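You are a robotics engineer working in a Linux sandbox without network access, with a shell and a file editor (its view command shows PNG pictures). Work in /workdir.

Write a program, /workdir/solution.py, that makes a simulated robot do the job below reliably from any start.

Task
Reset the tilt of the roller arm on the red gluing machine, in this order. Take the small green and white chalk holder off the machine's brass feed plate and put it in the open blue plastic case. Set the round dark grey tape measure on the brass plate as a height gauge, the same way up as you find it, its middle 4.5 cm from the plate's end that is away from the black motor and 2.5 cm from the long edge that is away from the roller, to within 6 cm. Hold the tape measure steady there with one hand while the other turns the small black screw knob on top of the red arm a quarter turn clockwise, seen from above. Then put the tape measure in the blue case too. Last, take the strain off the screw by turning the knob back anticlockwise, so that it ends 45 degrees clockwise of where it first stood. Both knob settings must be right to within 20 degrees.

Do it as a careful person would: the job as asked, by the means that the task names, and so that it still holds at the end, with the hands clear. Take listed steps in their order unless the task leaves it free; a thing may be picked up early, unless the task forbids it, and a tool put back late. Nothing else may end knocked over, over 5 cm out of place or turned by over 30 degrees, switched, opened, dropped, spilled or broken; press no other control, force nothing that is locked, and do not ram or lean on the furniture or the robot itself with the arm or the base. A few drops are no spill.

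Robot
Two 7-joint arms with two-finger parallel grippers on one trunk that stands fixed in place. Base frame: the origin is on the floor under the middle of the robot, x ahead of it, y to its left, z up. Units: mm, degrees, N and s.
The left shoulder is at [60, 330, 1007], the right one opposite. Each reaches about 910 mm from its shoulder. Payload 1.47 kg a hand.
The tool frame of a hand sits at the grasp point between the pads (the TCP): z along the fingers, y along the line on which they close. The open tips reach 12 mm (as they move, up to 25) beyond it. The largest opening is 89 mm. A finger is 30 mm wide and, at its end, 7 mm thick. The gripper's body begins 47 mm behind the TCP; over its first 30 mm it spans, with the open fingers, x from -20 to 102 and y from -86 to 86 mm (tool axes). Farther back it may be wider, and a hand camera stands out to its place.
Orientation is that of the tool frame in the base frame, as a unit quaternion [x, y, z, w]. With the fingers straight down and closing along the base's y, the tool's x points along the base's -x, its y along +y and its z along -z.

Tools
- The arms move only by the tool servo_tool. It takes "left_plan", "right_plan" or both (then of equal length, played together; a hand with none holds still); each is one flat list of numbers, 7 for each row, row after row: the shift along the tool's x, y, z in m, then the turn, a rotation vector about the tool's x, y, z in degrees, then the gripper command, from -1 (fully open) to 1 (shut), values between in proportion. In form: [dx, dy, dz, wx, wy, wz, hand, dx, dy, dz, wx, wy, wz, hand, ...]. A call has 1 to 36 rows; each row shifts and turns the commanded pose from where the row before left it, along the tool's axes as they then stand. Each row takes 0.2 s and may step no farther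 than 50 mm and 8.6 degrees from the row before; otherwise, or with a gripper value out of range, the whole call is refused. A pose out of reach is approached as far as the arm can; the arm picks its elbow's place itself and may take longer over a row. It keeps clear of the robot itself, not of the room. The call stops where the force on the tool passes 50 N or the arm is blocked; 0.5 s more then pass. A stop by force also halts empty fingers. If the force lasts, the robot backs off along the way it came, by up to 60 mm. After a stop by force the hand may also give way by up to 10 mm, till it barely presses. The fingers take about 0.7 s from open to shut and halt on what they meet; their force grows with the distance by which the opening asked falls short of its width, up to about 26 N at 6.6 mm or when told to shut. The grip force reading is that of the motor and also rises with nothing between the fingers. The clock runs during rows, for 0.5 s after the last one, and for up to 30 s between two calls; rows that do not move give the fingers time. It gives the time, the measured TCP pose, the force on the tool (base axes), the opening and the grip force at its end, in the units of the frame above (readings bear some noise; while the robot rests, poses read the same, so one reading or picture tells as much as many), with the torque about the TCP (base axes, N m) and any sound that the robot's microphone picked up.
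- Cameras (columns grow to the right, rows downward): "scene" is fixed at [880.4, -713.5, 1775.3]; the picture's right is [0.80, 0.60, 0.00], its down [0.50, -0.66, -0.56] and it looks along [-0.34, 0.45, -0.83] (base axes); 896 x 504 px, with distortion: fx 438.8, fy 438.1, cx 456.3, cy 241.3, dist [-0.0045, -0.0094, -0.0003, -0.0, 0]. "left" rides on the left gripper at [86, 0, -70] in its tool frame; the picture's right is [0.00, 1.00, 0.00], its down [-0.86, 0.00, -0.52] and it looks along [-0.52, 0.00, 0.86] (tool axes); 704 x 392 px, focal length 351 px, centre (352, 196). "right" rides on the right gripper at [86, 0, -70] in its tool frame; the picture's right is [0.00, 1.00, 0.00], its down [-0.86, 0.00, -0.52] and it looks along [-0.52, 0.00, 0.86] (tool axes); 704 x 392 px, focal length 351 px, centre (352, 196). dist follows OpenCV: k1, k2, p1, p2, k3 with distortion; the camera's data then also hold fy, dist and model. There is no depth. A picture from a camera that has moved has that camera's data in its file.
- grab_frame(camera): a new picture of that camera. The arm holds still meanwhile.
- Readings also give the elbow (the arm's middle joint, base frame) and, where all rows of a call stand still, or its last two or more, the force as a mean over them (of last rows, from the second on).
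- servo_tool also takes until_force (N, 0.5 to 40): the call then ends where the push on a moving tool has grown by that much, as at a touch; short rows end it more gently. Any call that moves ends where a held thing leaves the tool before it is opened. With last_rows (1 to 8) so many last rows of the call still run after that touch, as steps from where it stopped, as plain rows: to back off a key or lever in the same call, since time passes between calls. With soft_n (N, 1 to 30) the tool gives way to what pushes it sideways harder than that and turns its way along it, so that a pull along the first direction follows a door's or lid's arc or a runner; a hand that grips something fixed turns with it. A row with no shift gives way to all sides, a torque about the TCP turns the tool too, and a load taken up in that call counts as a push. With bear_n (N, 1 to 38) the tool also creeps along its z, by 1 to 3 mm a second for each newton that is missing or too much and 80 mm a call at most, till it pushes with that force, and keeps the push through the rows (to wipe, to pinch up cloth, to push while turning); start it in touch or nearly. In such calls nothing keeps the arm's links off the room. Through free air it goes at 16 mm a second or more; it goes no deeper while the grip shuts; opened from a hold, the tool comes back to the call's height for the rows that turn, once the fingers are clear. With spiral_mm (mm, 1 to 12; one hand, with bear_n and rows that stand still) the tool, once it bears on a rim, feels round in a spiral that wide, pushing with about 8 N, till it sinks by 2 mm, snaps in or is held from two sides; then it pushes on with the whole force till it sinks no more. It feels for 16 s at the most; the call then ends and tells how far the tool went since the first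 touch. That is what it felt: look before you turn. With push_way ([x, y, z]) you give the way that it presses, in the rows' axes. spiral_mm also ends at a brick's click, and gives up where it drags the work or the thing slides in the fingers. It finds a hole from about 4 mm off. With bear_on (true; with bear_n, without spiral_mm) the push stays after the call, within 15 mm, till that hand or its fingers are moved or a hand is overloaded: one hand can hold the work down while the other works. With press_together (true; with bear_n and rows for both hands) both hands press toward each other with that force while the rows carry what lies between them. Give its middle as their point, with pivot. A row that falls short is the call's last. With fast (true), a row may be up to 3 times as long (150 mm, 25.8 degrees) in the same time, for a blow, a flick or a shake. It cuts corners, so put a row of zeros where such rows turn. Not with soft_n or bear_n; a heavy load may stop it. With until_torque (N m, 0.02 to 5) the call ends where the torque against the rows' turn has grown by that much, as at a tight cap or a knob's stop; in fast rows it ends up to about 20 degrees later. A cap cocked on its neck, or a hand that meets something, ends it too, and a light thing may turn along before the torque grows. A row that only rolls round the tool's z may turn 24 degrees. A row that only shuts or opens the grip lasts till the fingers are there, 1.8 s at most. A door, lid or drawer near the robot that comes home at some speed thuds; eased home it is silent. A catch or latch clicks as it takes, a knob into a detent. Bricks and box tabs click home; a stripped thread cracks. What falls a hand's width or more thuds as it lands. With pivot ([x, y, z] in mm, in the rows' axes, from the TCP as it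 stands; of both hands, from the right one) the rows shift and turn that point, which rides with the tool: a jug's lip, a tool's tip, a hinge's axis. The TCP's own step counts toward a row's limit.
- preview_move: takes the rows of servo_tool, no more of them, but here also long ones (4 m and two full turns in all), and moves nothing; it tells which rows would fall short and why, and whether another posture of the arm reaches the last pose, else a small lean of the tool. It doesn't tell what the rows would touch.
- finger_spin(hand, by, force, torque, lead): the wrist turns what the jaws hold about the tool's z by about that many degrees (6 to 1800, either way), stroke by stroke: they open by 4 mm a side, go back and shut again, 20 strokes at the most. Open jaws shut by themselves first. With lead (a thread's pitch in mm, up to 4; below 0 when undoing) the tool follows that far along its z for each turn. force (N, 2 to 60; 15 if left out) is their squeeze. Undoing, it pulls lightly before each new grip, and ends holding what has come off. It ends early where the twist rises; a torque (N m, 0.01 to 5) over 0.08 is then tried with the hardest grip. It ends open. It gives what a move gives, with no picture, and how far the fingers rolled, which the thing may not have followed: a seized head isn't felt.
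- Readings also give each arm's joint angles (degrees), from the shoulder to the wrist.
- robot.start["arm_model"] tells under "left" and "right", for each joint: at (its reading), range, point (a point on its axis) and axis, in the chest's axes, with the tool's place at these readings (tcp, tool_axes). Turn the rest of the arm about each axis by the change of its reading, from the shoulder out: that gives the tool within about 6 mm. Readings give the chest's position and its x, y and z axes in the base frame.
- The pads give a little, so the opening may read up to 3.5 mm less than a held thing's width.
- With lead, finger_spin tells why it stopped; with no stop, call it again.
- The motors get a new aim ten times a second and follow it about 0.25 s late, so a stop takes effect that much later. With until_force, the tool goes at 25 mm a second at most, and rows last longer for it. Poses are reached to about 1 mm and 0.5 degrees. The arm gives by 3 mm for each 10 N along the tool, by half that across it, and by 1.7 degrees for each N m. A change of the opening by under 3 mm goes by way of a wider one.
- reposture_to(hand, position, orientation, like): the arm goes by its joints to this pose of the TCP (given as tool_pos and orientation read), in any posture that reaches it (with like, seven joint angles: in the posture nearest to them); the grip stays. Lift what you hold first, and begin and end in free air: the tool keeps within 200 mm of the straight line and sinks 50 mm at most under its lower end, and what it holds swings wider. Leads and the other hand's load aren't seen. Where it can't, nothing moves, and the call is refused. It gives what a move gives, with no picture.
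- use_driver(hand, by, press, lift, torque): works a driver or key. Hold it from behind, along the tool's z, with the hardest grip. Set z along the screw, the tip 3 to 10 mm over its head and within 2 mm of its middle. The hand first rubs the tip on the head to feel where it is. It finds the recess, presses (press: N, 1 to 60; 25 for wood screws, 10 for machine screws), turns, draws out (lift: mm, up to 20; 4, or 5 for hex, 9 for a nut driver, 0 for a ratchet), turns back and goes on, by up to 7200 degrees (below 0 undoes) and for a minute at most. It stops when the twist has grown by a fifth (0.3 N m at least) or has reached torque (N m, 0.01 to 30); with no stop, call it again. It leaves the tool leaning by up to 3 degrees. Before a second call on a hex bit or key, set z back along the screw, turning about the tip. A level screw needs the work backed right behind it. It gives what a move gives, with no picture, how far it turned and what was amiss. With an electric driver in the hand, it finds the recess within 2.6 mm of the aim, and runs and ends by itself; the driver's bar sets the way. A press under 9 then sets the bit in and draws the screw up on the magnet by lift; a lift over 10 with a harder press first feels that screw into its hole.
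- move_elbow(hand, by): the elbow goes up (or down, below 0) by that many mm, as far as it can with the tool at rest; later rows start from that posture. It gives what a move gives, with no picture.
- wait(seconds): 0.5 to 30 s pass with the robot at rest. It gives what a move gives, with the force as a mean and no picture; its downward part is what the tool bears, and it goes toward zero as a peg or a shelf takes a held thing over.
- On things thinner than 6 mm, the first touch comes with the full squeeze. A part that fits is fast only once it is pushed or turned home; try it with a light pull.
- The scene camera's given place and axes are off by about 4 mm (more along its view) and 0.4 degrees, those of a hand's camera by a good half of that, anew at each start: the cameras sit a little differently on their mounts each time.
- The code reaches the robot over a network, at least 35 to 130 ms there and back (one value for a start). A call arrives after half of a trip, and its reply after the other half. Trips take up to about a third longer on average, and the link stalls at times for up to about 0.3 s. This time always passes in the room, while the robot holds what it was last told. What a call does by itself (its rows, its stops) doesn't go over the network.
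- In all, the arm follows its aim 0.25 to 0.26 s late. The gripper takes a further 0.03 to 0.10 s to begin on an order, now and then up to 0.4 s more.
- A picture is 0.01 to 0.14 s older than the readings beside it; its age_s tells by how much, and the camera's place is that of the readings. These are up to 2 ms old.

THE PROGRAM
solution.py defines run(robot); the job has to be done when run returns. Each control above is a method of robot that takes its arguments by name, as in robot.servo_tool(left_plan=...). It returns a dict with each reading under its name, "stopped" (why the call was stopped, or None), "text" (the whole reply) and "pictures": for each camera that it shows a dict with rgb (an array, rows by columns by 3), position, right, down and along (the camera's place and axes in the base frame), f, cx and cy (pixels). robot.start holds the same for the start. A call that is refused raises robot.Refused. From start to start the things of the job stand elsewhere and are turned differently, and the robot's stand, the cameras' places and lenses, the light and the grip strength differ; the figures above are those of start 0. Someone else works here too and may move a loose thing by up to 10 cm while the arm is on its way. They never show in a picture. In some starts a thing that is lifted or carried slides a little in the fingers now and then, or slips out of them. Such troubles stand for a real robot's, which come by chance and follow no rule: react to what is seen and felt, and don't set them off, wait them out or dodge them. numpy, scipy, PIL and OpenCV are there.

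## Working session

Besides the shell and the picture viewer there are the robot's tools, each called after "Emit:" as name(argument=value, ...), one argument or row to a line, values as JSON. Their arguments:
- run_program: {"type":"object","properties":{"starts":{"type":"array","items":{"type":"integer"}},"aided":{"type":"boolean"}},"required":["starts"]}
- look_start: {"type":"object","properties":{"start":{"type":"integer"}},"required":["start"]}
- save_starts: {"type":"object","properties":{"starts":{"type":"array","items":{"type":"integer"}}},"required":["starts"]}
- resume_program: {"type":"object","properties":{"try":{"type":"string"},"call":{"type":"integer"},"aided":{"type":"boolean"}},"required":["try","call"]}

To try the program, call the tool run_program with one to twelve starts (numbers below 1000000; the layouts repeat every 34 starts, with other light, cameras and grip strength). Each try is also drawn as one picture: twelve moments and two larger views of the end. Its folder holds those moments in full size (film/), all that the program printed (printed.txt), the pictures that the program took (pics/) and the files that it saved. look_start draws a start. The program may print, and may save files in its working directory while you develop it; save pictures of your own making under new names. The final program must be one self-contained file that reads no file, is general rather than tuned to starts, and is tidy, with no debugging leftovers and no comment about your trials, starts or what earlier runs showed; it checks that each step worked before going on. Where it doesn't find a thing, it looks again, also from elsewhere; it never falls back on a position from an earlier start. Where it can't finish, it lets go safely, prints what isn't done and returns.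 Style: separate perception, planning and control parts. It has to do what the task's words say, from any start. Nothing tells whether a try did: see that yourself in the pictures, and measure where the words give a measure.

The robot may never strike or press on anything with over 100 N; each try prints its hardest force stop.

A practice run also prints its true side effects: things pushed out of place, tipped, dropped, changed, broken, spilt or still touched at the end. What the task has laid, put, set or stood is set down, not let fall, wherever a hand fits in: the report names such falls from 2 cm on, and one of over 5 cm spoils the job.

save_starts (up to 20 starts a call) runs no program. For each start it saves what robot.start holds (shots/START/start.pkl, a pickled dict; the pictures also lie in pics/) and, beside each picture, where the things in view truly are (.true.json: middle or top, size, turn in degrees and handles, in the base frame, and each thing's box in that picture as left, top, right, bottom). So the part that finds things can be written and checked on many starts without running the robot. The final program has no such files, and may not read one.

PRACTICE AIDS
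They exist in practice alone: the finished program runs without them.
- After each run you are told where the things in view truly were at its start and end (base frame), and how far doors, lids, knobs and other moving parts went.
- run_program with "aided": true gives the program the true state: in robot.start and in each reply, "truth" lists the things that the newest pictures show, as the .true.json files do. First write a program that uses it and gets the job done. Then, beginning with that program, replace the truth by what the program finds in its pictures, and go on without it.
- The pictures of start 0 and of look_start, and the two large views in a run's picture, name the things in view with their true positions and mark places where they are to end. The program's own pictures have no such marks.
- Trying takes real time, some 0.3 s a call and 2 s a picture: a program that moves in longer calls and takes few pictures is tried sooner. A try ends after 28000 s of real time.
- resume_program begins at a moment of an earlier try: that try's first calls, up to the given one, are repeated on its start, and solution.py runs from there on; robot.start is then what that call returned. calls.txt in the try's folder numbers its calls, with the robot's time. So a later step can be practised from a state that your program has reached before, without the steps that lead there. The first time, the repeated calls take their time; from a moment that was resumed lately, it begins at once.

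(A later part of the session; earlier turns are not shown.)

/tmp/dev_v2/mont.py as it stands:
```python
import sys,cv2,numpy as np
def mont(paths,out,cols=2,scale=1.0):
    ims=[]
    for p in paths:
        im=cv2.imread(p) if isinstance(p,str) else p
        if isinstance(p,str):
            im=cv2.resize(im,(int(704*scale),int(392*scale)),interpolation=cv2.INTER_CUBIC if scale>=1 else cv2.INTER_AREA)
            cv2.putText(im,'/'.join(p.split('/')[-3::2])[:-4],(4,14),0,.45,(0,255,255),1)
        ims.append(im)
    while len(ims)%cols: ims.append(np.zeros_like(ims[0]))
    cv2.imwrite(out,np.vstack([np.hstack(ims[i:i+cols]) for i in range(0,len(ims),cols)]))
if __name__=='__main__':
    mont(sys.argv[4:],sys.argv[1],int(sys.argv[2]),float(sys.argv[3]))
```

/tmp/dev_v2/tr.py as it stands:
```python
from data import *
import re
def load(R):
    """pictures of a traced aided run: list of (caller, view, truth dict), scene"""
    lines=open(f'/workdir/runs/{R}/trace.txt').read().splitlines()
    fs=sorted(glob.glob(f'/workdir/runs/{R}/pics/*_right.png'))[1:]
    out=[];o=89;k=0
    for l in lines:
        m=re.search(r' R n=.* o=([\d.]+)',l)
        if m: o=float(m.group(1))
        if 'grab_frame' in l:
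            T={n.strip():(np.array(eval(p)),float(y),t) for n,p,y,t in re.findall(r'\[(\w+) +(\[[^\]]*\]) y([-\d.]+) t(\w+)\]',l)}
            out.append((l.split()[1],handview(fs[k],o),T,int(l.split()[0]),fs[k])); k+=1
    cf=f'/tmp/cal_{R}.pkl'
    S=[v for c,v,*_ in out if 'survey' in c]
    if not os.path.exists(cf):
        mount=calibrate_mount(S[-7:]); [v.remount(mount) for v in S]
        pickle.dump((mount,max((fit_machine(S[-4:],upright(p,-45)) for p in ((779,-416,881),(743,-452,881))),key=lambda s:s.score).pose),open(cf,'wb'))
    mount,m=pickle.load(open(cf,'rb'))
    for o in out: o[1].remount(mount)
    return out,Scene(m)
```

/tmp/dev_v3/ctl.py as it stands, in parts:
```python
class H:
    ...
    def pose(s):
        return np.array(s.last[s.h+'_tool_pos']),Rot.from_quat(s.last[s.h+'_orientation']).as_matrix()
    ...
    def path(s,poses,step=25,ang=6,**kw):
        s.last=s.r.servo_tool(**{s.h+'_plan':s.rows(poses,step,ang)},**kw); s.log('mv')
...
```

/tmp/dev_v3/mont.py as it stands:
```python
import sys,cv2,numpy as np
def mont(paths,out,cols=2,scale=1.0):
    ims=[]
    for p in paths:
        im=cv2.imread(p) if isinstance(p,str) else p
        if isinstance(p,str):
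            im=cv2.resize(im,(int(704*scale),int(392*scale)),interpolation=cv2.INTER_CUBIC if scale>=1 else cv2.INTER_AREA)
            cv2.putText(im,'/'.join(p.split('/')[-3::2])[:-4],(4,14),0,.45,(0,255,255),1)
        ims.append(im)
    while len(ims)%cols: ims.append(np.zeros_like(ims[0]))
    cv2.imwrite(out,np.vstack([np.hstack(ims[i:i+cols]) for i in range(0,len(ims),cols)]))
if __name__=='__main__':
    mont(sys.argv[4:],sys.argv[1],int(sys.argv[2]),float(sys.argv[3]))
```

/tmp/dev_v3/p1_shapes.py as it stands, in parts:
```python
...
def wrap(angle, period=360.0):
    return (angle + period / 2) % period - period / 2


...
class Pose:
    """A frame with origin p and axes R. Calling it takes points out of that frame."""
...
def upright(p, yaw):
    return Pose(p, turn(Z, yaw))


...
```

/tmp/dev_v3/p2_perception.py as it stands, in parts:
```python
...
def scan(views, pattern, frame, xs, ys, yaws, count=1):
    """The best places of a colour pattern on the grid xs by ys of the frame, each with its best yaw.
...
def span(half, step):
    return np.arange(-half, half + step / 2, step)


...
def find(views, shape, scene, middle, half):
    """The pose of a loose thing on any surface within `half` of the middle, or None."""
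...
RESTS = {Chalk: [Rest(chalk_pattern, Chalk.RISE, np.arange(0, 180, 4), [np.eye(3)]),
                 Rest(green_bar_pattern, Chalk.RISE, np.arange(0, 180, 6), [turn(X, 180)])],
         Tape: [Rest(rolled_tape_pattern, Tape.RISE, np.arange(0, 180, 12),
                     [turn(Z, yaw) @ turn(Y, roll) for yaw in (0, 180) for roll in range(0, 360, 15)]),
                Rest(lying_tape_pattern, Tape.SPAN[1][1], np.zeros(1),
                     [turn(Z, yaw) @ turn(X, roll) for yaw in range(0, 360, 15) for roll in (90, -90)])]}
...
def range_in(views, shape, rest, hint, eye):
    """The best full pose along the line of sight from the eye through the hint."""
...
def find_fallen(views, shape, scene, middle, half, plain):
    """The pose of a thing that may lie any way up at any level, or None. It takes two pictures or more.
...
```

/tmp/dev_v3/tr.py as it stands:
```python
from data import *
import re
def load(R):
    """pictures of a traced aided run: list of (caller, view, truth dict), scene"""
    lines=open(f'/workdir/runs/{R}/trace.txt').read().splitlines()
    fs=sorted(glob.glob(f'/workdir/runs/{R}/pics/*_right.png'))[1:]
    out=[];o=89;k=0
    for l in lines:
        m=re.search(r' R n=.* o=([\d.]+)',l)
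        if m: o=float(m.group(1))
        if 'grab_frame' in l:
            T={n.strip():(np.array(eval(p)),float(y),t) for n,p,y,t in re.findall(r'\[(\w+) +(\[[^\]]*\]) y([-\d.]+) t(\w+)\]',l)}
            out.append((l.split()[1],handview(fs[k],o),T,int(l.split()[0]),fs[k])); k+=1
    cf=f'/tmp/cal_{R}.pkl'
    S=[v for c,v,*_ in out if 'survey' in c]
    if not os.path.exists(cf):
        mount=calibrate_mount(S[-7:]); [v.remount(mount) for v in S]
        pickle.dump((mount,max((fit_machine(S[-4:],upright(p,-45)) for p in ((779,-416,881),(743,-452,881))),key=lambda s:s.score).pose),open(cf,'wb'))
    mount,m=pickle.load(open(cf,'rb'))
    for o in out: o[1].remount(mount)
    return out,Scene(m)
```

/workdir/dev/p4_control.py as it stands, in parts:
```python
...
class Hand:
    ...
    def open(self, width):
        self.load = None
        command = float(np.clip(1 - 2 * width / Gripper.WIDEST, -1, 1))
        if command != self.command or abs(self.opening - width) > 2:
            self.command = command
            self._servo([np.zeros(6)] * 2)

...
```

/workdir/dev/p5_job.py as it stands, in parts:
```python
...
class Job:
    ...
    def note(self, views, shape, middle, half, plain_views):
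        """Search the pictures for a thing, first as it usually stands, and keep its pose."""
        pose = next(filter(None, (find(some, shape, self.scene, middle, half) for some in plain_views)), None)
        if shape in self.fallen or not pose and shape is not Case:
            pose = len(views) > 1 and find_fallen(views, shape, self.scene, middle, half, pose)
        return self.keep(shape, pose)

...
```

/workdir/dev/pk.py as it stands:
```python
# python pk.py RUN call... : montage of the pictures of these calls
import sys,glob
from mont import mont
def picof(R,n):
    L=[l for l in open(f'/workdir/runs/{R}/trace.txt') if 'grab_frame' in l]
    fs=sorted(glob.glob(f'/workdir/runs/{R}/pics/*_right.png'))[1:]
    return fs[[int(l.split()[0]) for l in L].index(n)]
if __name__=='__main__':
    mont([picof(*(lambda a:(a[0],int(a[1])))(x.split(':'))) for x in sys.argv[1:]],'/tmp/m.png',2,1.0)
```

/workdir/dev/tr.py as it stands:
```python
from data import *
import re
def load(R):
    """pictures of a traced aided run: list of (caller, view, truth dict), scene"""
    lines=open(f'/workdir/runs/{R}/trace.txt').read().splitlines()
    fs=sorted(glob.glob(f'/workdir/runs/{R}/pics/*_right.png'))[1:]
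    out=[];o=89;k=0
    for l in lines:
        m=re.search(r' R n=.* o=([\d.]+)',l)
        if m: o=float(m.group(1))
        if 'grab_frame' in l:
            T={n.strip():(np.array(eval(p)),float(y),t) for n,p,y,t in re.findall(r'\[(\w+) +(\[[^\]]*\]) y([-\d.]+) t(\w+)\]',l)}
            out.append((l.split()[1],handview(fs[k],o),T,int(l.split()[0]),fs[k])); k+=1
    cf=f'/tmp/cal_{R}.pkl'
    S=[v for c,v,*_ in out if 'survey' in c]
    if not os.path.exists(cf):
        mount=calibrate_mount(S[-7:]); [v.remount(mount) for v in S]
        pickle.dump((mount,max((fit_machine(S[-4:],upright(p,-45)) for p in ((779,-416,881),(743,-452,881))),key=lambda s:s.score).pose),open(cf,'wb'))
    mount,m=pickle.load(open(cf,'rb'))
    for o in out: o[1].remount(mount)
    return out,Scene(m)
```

View /tmp/m.png

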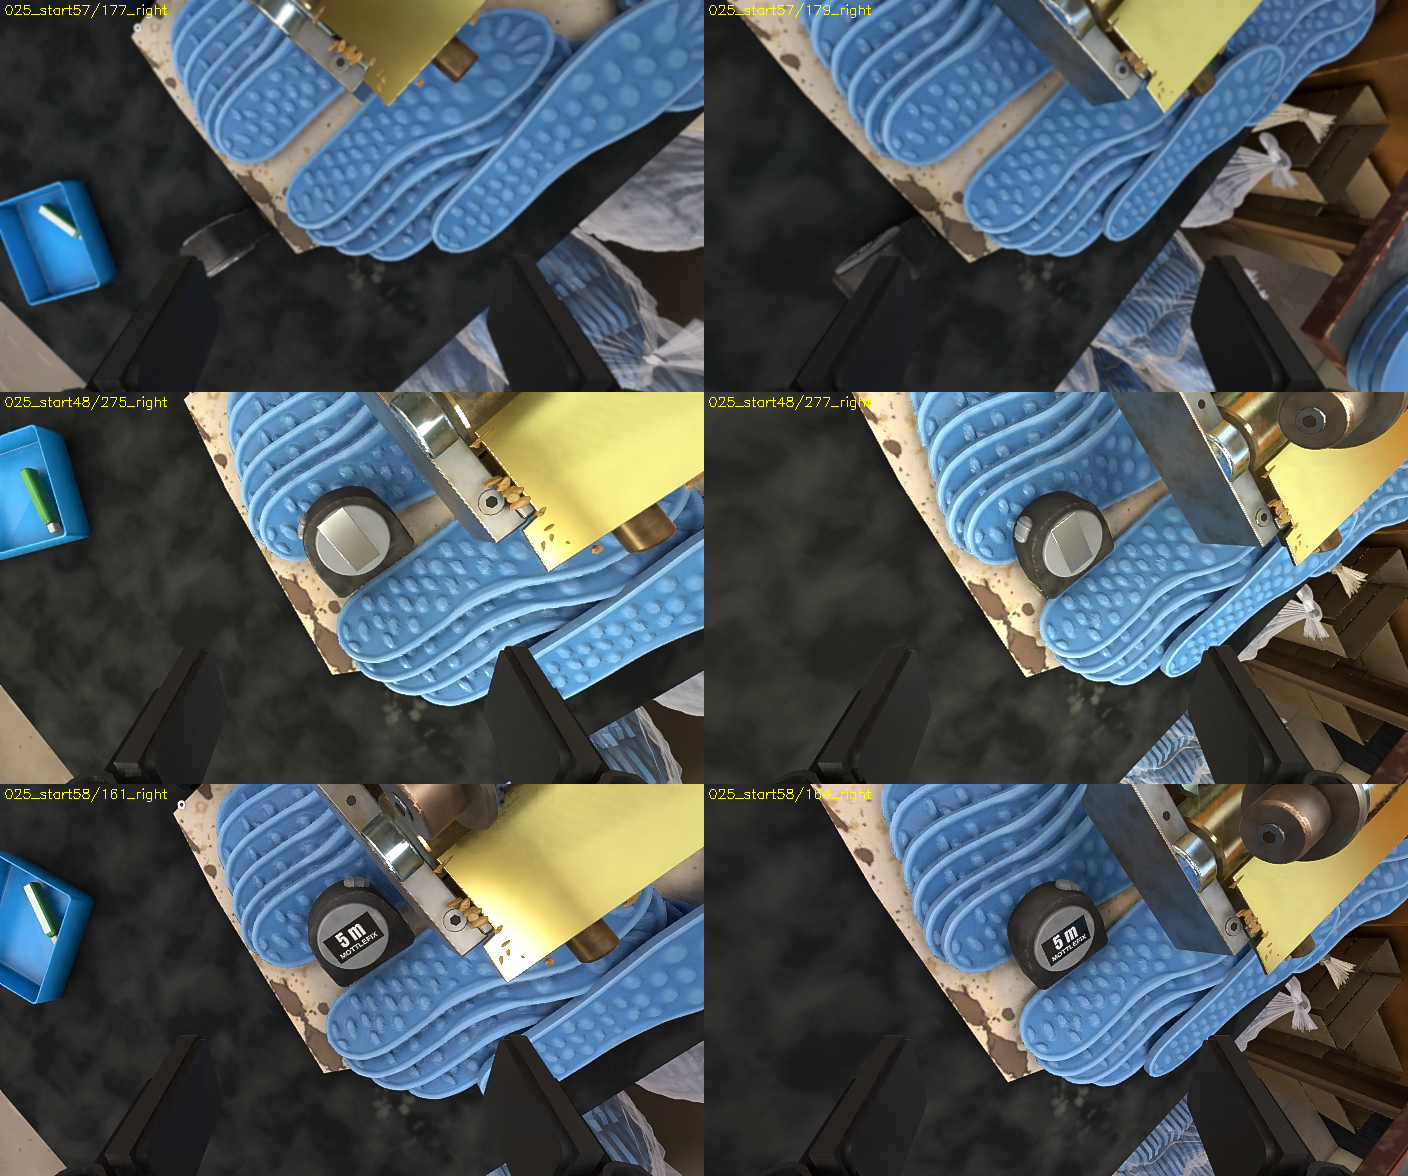

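```bash
cd /workdir/dev && cat data.py | head -40; cat t10.py; grep grab_frame ../runs/025_start57/trace.txt | awk '$1>140 && $1<250 {print $1":"$2}' | sed 's/look<look_from<//; s/<likely.*//; s/<locate.*//' | tr '\n' ' '; python pk.py 025_start57:154 025_start57:157 025_start57:159 025_start57:161
```

```text
import sys,glob,json,pickle,time,os
import numpy as np, cv2
src=''.join(open(f'/workdir/dev/{p}.py').read() for p in ('p1_shapes','p2_perception','p3_planning','p4_control','p5_job') if os.path.exists(f'/workdir/dev/{p}.py'))
open(f'/tmp/sol{os.getpid()}.tmp','w').write(src); os.replace(f'/tmp/sol{os.getpid()}.tmp','/tmp/sol.py'); sys.path.insert(0,'/tmp')
from sol import *
np.set_printoptions(precision=1,suppress=True,linewidth=170)
RUNS=['009_start22']+['010_start%d'%s for s in (23,12,33,8,20,59)]
def picture(f):
    c=json.load(open(f.replace('.png','.json'))); c['rgb']=cv2.imread(f)[:,:,::-1].copy(); return c
def handview(f,opening=89,held=None):
    c=picture(f); v=View(c); tool=v.pose@Gripper.CAMERA.inverse()
    return View(c,[tool(Gripper.finger(opening,s)) for s in (1,-1)]+([tool(held)] if held is not None else []))
def survey(r):
    fs=sorted(glob.glob(f'/workdir/runs/{r}/pics/*_right.png'))[1:]; log=json.load(open(f'/workdir/runs/{r}/log.json'))
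    return [handview(f) for f in fs],log[-1][4]
def tp(t,yaw=0): return upright(t.get('centre',t.get('top')),t['yaw']+yaw)
def err(p,t,period=360): return np.r_[t.local(p.p),wrap(p.yaw-t.yaw,period)]
def draw(view,outline,pose,half=None,size=260):
    seg=outline(pose.local(view.pose.p))
    if half is None: im=view.raw[:,:,::-1].copy(); M=np.array([[1.,0,0],[0,1,0]])
    else:
        c=view.project(pose.p[None])[0]; s=size/2/(half*view.focal[0]/view.pose.distance(pose)); M=np.array([[s,0,size/2-s*c[0]],[0,s,size/2-s*c[1]]])
        M2=M.copy(); M2[:,2]+=s*.5-.5; im=cv2.warpAffine(view.raw[:,:,::-1],M2,(size,size),flags=cv2.INTER_CUBIC)
    for a in view.project(pose(seg)):
        a=((a@M[:,:2].T+M[:,2]-.5)*16).astype(int); cv2.line(im,tuple(map(int,a[0])),tuple(map(int,a[1])),(255,0,255),1,cv2.LINE_AA,4)
    return im
from t8 import *
import sys
ims=[]
for R,tags in (('016_start34',('turned0','turned1','lying')),('016_start1',('turned0',))):
  L=entries(R)
  for tag in tags:
    E=[e for e in L if e['tag']==tag]; V=[cal(e) for e in E]; t=E[0]['truth']['tape measure']; sc=Scene(Pose(*E[0]['machine']))
    c=np.array(t['centre'])
    print(R,tag,t['tilt'],t['yaw'],'plain:',[(p:=find([v],Tape,sc,c,160)) and round(fit([v],Tape.outline,p).score,2) for v in V[:3]])
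    for W,half,mid in ((V[:2],160,c+(30,20,0)),(V[3:],450,np.array([570,-140,0.]))):
        t0=time.time(); p=find_fallen(W,Tape,sc,mid,half,find(W,Tape,sc,mid,half))
        print('   ',p and (p.p-c,round(p.tilt),round(p.yaw),round(fit(W,Tape.outline,p,reaches=(1,)).score,2)),round(time.time()-t0,1))
        ims+=[draw(v,Tape.outline,p or Pose(c),60,200) for v in W[-2:]]
cv2.imwrite('m0.png',np.vstack([np.hstack(ims[k:k+8]) for k in (0,8)]))
149:look_closely 151:look_closely 154:look_closely 156:look_round 158:look_round 161:look_round 164:sweep 166:sweep 169:sweep 172:sweep 174:sweep 176:sweep 179:sweep 182:look_closely 184:look_closely 186:look_closely 188:look_round 190:look_round 193:look_round 196:sweep 198:sweep 201:sweep 203:sweep 206:sweep 208:sweep 210:sweep 213:look_closely 216:look_closely 218:look_closely 221:look_round 224:look_round 226:look_round 228:sweep 230:sweep 232:sweep 235:sweep 238:sweep 240:sweep 242:sweep 245:look_closely 248:look_closely Traceback (most recent call last):
  File "/workdir/dev/pk.py", line 9, in <module>
    mont([picof(*(lambda a:(a[0],int(a[1])))(x.split(':'))) for x in sys.argv[1:]],'/tmp/m.png',2,1.0)
          ~~~~~^^^^^^^^^^^^^^^^^^^^^^^^^^^^^^^^^^^^^^^^^^^^
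  File "/workdir/dev/pk.py", line 7, in picof
    return fs[[int(l.split()[0]) for l in L].index(n)]
              ~~~~~~~~~~~~~~~~~~~~~~~~~~~~~~~~~~~~^^^
ValueError: 157 is not in list
```

```bash
cd /workdir/dev && python pk.py 025_start57:154 025_start57:156 025_start57:158 025_start57:161; cat > t20.py <<'E'
from tr import *
R='025_start57'; out,sc=load(R); V={n:v for c,v,T,n,f in out}
c=np.array([554,-226,754.])
for name,ns in (('close',(149,151,154)),('round',(156,158,161)),('good',(245,248))):
    W=[V[n] for n in ns]
    for v,n in zip(W,ns):
        for level in sc.table+np.array([5,35]):
            rest=RESTS[Tape][0]
            h,=scan([v],rest.pattern,Pose((*c[:2],level+rest.rise)),span(30,2.5),span(30,2.5),rest.yaws)
            g,=scan([v],rest.pattern,Pose((*c[:2],level+rest.rise)),span(250,2.5),span(250,2.5),rest.yaws)
            r=range_in(W,Tape,rest,h.pose,v.pose.p)
            print(name,n,round(level),'near %.2f'%h.score,h.pose.p-c,h.pose.yaw,'global %.2f'%g.score,g.pose.p-c,'| range %.2f'%r.score,r.pose.p-c,round(r.pose.tilt))
E
python t20.py
```

```text
close 149 725 near 0.49 [10.  -7.5  4.8] 0.0 global 0.80 [ 162.5 -120.     4.8] | range 0.33 [ 22.5 -25.1  34.6] 58
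close 149 755 near 0.43 [ 17.5 -22.5  34.8] 12.0 global 0.73 [ 150.  -132.5   34.8] | range 0.33 [ 25.3 -23.6  34.3] 20
close 151 725 near 0.34 [ 25.  -30.    4.8] 96.00000000000001 global 0.84 [-110.  -152.5    4.8] | range 0.49 [ 11.1 -25.6  -8.3] 46
close 151 755 near 0.31 [ 27.5 -27.5  34.8] 108.0 global 0.84 [  17.5 -250.    34.8] | range 0.53 [  7.5 -16.    1.1] 154
close 154 725 near 0.76 [-5.  -5.   4.8] 59.99999999999999 global 0.76 [-5.  -5.   4.8] | range 0.38 [  0.7 -26.   19.8] 20
close 154 755 near 0.61 [  2.5 -30.   34.8] 108.0 global 0.76 [  5.  177.5  34.8] | range 0.69 [ 0.1 -1.   1.5] 113
round 156 725 near 0.83 [-2.5 -5.   4.8] 36.0 global 0.83 [-2.5 -5.   4.8] | range 0.38 [ -7.7  10.1 -13.1] 116
round 156 755 near 0.80 [-12.5 -30.   34.8] 48.00000000000001 global 0.82 [-12.5 205.   34.8] | range 0.37 [-14.9   0.5  -6.4] 160
round 158 725 near 0.87 [-5.   5.   4.8] 96.00000000000001 global 0.94 [ 167.5 -167.5    4.8] | range 0.65 [-0.5 -0.9  0.1] 136
round 158 755 near 0.85 [-10.    0.   34.8] 84.0 global 0.96 [ 152.5 -157.5   34.8] | range 0.62 [-0.6 -0.7  2.4] 84
round 161 725 near 0.88 [5.  5.  4.8] 48.00000000000001 global 0.88 [5.  5.  4.8] | range 0.36 [4.8 4.4 6.3] 23
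round 161 755 near 0.80 [17.5  0.  34.8] 48.00000000000001 global 0.80 [17.5  0.  34.8] | range 0.36 [ 1.5  4.3 -1.5] 36
good 245 725 near 0.88 [-5.   0.   4.8] 84.0 global 0.88 [-5.   0.   4.8] | range 0.73 [ 0.4 -1.3  1.8] 71
good 245 755 near 0.90 [-7.5 -5.  34.8] 24.0 global 0.90 [-7.5 -5.  34.8] | range 0.28 [-11.4  -9.6  32. ] 24
good 248 725 near 0.81 [-10.   12.5   4.8] 84.0 global 0.90 [ -30.  -220.     4.8] | range 0.80 [-0.5 -0.2  1.6] 106
good 248 755 near 0.68 [-22.5  20.   34.8] 168.0 global 0.70 [ -25.  -187.5   34.8] | range 0.69 [-1.1  0.7  0.8] 164
```

View /tmp/m.png

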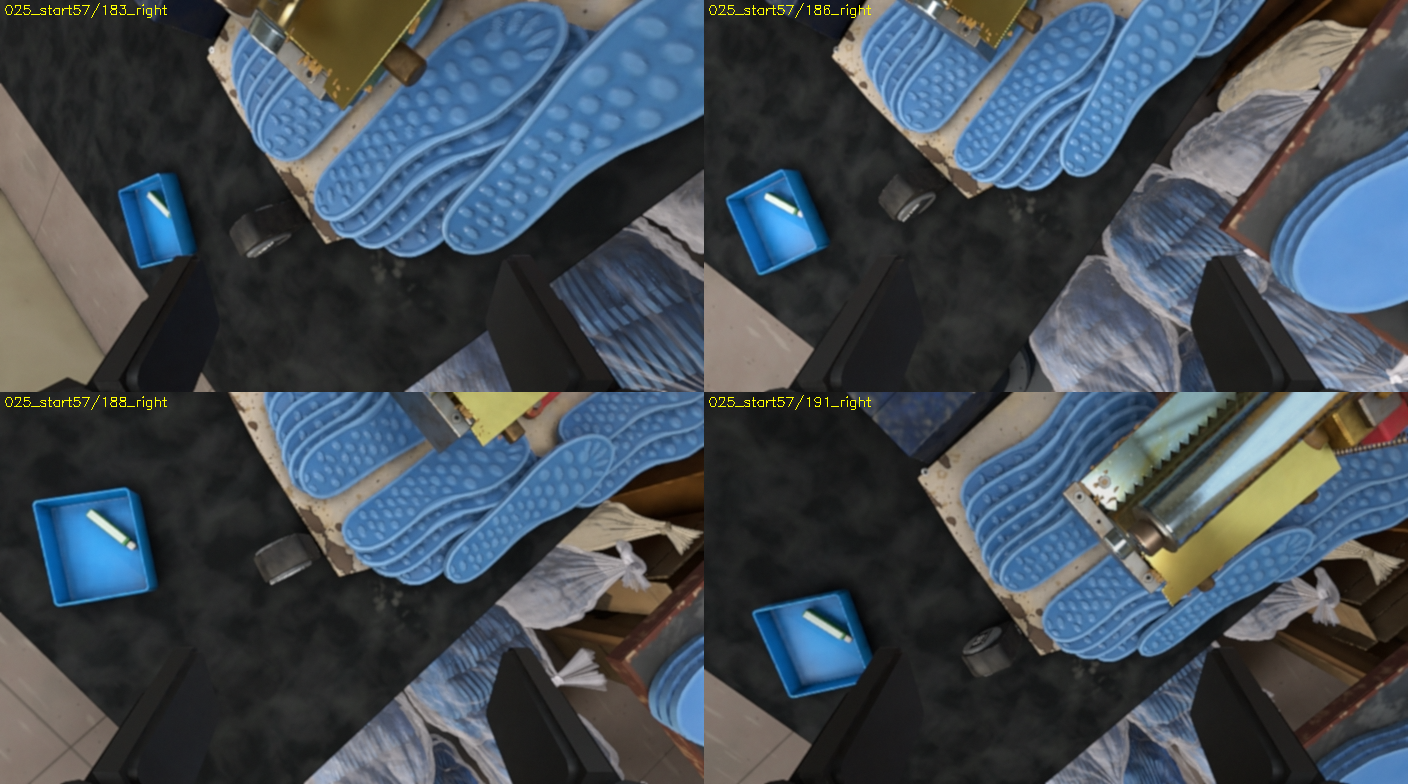

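```bash
cd /workdir/dev
cat > fb.py <<'E'
# benchmark of note() on fallen things: python fb.py tape|chalk [part nparts]
from tr import *
import itertools as it
key=sys.argv[1]; shape={'tape':Tape,'chalk':Chalk}[key]; part,parts=(int(sys.argv[2]),int(sys.argv[3])) if len(sys.argv)>3 else (0,1)
only=sys.argv[4:] 
runs=[os.path.basename(d) for d in sorted(glob.glob('/workdir/runs/0*')) if os.path.exists(d+'/trace.txt') and int(os.path.basename(d)[:3])>=17 and (not only or os.path.basename(d) in only)]
k=0; rng=np.random.default_rng(0)
for R in runs:
    txt=open(f'/workdir/runs/{R}/trace.txt').read()
    if not any(int(t)>15 for l in txt.splitlines() if 'look_from' in l for t in re.findall(r'\[%s +\[[^\]]*\] y[-\d.]+ t(\d+)'%key,l)): continue
    k+=1
    if k%parts!=part: continue
    try: out,sc=load(R)
    except Exception as e: print(R,'skip',e); continue
    seen={}
    def kind(o):
        c=o[0].split('<'); return (c[2] if len(c)>2 and c[1]=='look_from' else None, tuple(o[2][key][0]) if key in o[2] else None)
    for (c,pos),grp in it.groupby(out,kind):
        grp=list(grp)
        if c not in('look_closely','look_round','sweep') or pos is None or len(grp)<2 or pos[2]<700: continue
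        p,yaw,t=grp[0][2][key]
        if int(t)<15 or seen.get((c,pos),0)>=1: continue
        seen[c,pos]=1
        if 'blue' in grp[0][2]: sc.things[Case]=upright(grp[0][2]['blue'][0],grp[0][2]['blue'][1])
        W=[g[1] for g in grp[:3]]
        mid,half={'look_closely':(p+np.r_[rng.uniform(-40,40,2),0],160),'look_round':(p+np.r_[rng.uniform(-70,70,2),0],300),'sweep':(np.array([577,-142,720.]),450)}[c]
        t0=time.time(); got=None
        for n in ((2,3) if c=='look_closely' and len(W)>2 else (len(W),)):
            plain=next(filter(None,(find(s,shape,sc,mid,half) for s in ([[v] for v in W[:n]] if c=='look_closely' else [W]))),None)
            got=find_fallen(W[:n],shape,sc,mid,half,plain)
            if got: break
        d=got and np.linalg.norm(got.p-p)
        print(R,grp[0][3],c[5:10] or 'sweep',n,p.astype(int),'t',t,'->',('%s d%.0f yaw%.0f tilt%.0f'%('OK ' if d<(7 if key=='tape' else 9) else 'BAD',d,wrap(got.yaw-yaw),got.tilt)) if got else 'MISS','%.0fs'%(time.time()-t0),flush=True)
E
(python fb.py tape 0 2 > /tmp/fb0.txt 2>&1 &  python fb.py tape 1 2 > /tmp/fb1.txt 2>&1; wait); cat /tmp/fb0.txt /tmp/fb1.txt | sort
```

```text
017_start0 70 close 2 [ 421 -122  736] t 90 -> OK  d3 yaw-0 tilt93 14s
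022_start11 67 close 2 [ 522 -125  736] t 90 -> OK  d4 yaw1 tilt93 11s
025_start48 189 close 2 [ 696 -266  761] t 63 -> OK  d4 yaw180 tilt68 7s
025_start50 94 close 2 [ 650 -227  760] t 71 -> OK  d0 yaw-0 tilt74 14s
025_start55 107 close 2 [ 582 -140  763] t 90 -> OK  d2 yaw-1 tilt91 11s
025_start55 81 close 2 [ 576 -200  736] t 90 -> OK  d2 yaw-1 tilt92 11s
025_start57 149 close 3 [ 554 -226  754] t 103 -> MISS 23s
025_start57 156 round 3 [ 554 -226  754] t 103 -> MISS 21s
025_start57 164 sweep 3 [ 554 -226  754] t 103 -> OK  d4 yaw-170 tilt0 19s
025_start57 265 close 2 [ 551 -238  755] t 116 -> MISS 10s
025_start58 101 close 2 [ 707 -279  762] t 61 -> OK  d4 yaw0 tilt63 12s
025_start60 135 close 2 [ 474 -158  736] t 90 -> OK  d2 yaw0 tilt93 11s
025_start60 154 close 2 [ 460 -163  736] t 90 -> OK  d2 yaw0 tilt93 11s
025_start60 173 close 2 [ 458 -164  736] t 90 -> OK  d3 yaw1 tilt95 10s
```

```bash
cd /workdir/dev && python s.py 025_start49 36 100 | cut -c1-170; for r in 49 51 52 56 57 60; do echo -n "$r: "; grep look_from ../runs/025_start$r/trace.txt | grep -o '^[0-9]* .*\[chalk [^]]*\] y[-0-9.]* t[0-9]*' | sed 's/ .*\[chalk/ /; s/\.0//g; s/  */ /g' | awk '{k=$2$3$4; if(k!=p)printf "%s | ", $0; p=k}'; echo; done
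```

```text
36 cf Chalk NONE true[750.0, -394.0, 887.0] y-142.0 t0 s0.41
37 shut<grip<fetch_chalk t106.6 [753, -391, 907] o12.0   
47 find Chalk NONE true[687.0, -312.0, 748.0] y1.0 t154
49 find Chalk NONE true[687.0, -312.0, 748.0] y1.0 t154; find Chalk NONE true[687.0, -312.0, 748.0] y1.0 t154; find_fallen Chalk e3/-180 t156/154
52 find Chalk NONE true[687.0, -312.0, 748.0] y1.0 t154
55 find Chalk NONE true[687.0, -312.0, 748.0] y1.0 t154; find Chalk NONE true[687.0, -312.0, 748.0] y1.0 t154; find_fallen Chalk e3/-180 t159/154
58 travel<grip<fetch_chalk t150.6 [662, -304, 835] o25.6  [-2, 25, -1, 115, -101, 3, 98] 
59 cf Chalk e3/-180 t159/154 s0.69
62 feel<grip<fetch_chalk t156.9 [662, -310, 777] o25.6   STOP stopped in row 7 (right hand): TOUCH
66 find Chalk NONE true[688.0, -313.0, 748.0] y1.0 t155
69 find Chalk NONE true[688.0, -313.0, 748.0] y1.0 t155; find Chalk NONE true[688.0, -313.0, 748.0] y1.0 t155; find_fallen Chalk e3/0 t159/155
71 travel<grip<fetch_chalk t179.4 [662, -307, 835] o26.5  [7, 26, -11, 114, -102, -1, 102] 
72 cf Chalk e3/0 t159/155 s0.68
76 feel<grip<fetch_chalk t186.3 [662, -310, 778] o26.5   STOP stopped in row 6 (right hand): TOUCH
80 find Chalk NONE true[688.0, -313.0, 748.0] y0.0 t154
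83 find Chalk NONE true[688.0, -313.0, 748.0] y0.0 t154; find Chalk NONE true[688.0, -313.0, 748.0] y0.0 t154; find_fallen Chalk e2/-180 t157/154
87 cf Chalk e2/179 t157/154 s0.66
93 cf Chalk e1/179 t157/157 s0.63
94 shut<grip<fetch_chalk t218.1 [668, -310, 773] o12.2   
100 travel<carry<stow t226.9 [595, -125, 883] o0.0  [-56, 49, 74, 123, -36, 24, -5] 

49: 4 [750, -394, 887] y-142 t0 | 47 [687, -312, 748] y1 t154 | 66 [688, -313, 748] y1 t155 | 106 [550, -242, 726] y-141 t90 | 123 [493, -164, 726] y-145 t90 | 164 [516, -55, 730] y-148 t90 | 
51: 4 [819, -459, 887] y112 t0 | 30 [792, -435, 887] y112 t0 | 48 [745, -354, 887] y106 t180 | 90 [741, -386, 887] y106 t180 | 112 [565, -173, 725] y176 t0 | 155 [496, -46, 729] y-152 t0 | 
52: 4 [728, -440, 887] y-56 t0 | 30 [772, -491, 887] y-56 t0 | 49 [783, -468, 887] y-21 t90 | 67 [762, -475, 887] y-21 t90 | 87 [619, -159, 726] y32 t90 | 106 [593, -47, 908] y41 t104 | 108 [542, 27, 931] y50 t129 | 110 [624, -94, 906] y34 t89 | 113 [486, -115, 989] y41 t110 | 116 [489, 69, 1003] y56 t121 | 119 [672, 71, 1000] y45 t114 | 122 [662, 7, 910] y41 t103 | 138 [634, 108, 730] y29 t90 | 
56: 4 [823, -432, 887] y-51 t0 | 32 [796, -441, 887] y-51 t0 | 50 [596, -207, 726] y61 t90 | 75 [721, 28, 909] y40 t82 | 89 [678, 130, 730] y75 t90 | 
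57: 4 [783, -380, 884] y-45 t0 | 32 [801, -364, 884] y-45 t0 | 49 [640, -187, 725] y-136 t0 | 75 [633, -157, 725] y-120 t0 | 92 [549, -155, 725] y-121 t0 | 127 [576, -23, 729] y-127 t0 | 
60: 4 [778, -432, 887] y107 t0 | 38 [691, -307, 744] y102 t24 | 59 [710, -96, 726] y110 t90 | 77 [754, -27, 905] y32 t77 | 90 [752, 127, 730] y-19 t90 | 
```

```bash
cd /workdir; ls; ls dev; wc -l dev/p*.py
```

```text
dev
pics
runs
shots
solution.py
start0
a.png
b.png
ba.py
bench.py
btn.py
build.sh
c.sh
cam.py
crops.py
ctl.py
data.py
dbuild.sh
e1.py
e2.py
e3.py
e4.py
e5.py
e6.py
ed.py
fb.py
fp.py
kin.py
logs.py
m0.png
m1.png
m2.png
meas.py
mont.py
mounts.pkl
p1_shapes.py
p2_perception.py
p3_planning.py
p4_control.py
p5_job.py
pk.py
s.py
shape.py
slips.py
t1.py
t10.py
t11.py
t12.py
t13.py
t14.py
t15.py
t16.py
t17.py
t2.py
t20.py
t3.py
t4.py
t5.py
t6.py
t7.py
t8.py
t9.py
tab.py
tr.py
x1.py
x2.py
x3.py
x_common.py
x_inject.py
x_trace.py
z.png
  343 dev/p1_shapes.py
  446 dev/p2_perception.py
  457 dev/p3_planning.py
  139 dev/p4_control.py
  467 dev/p5_job.py
    9 dev/pk.py
 1861 total
```

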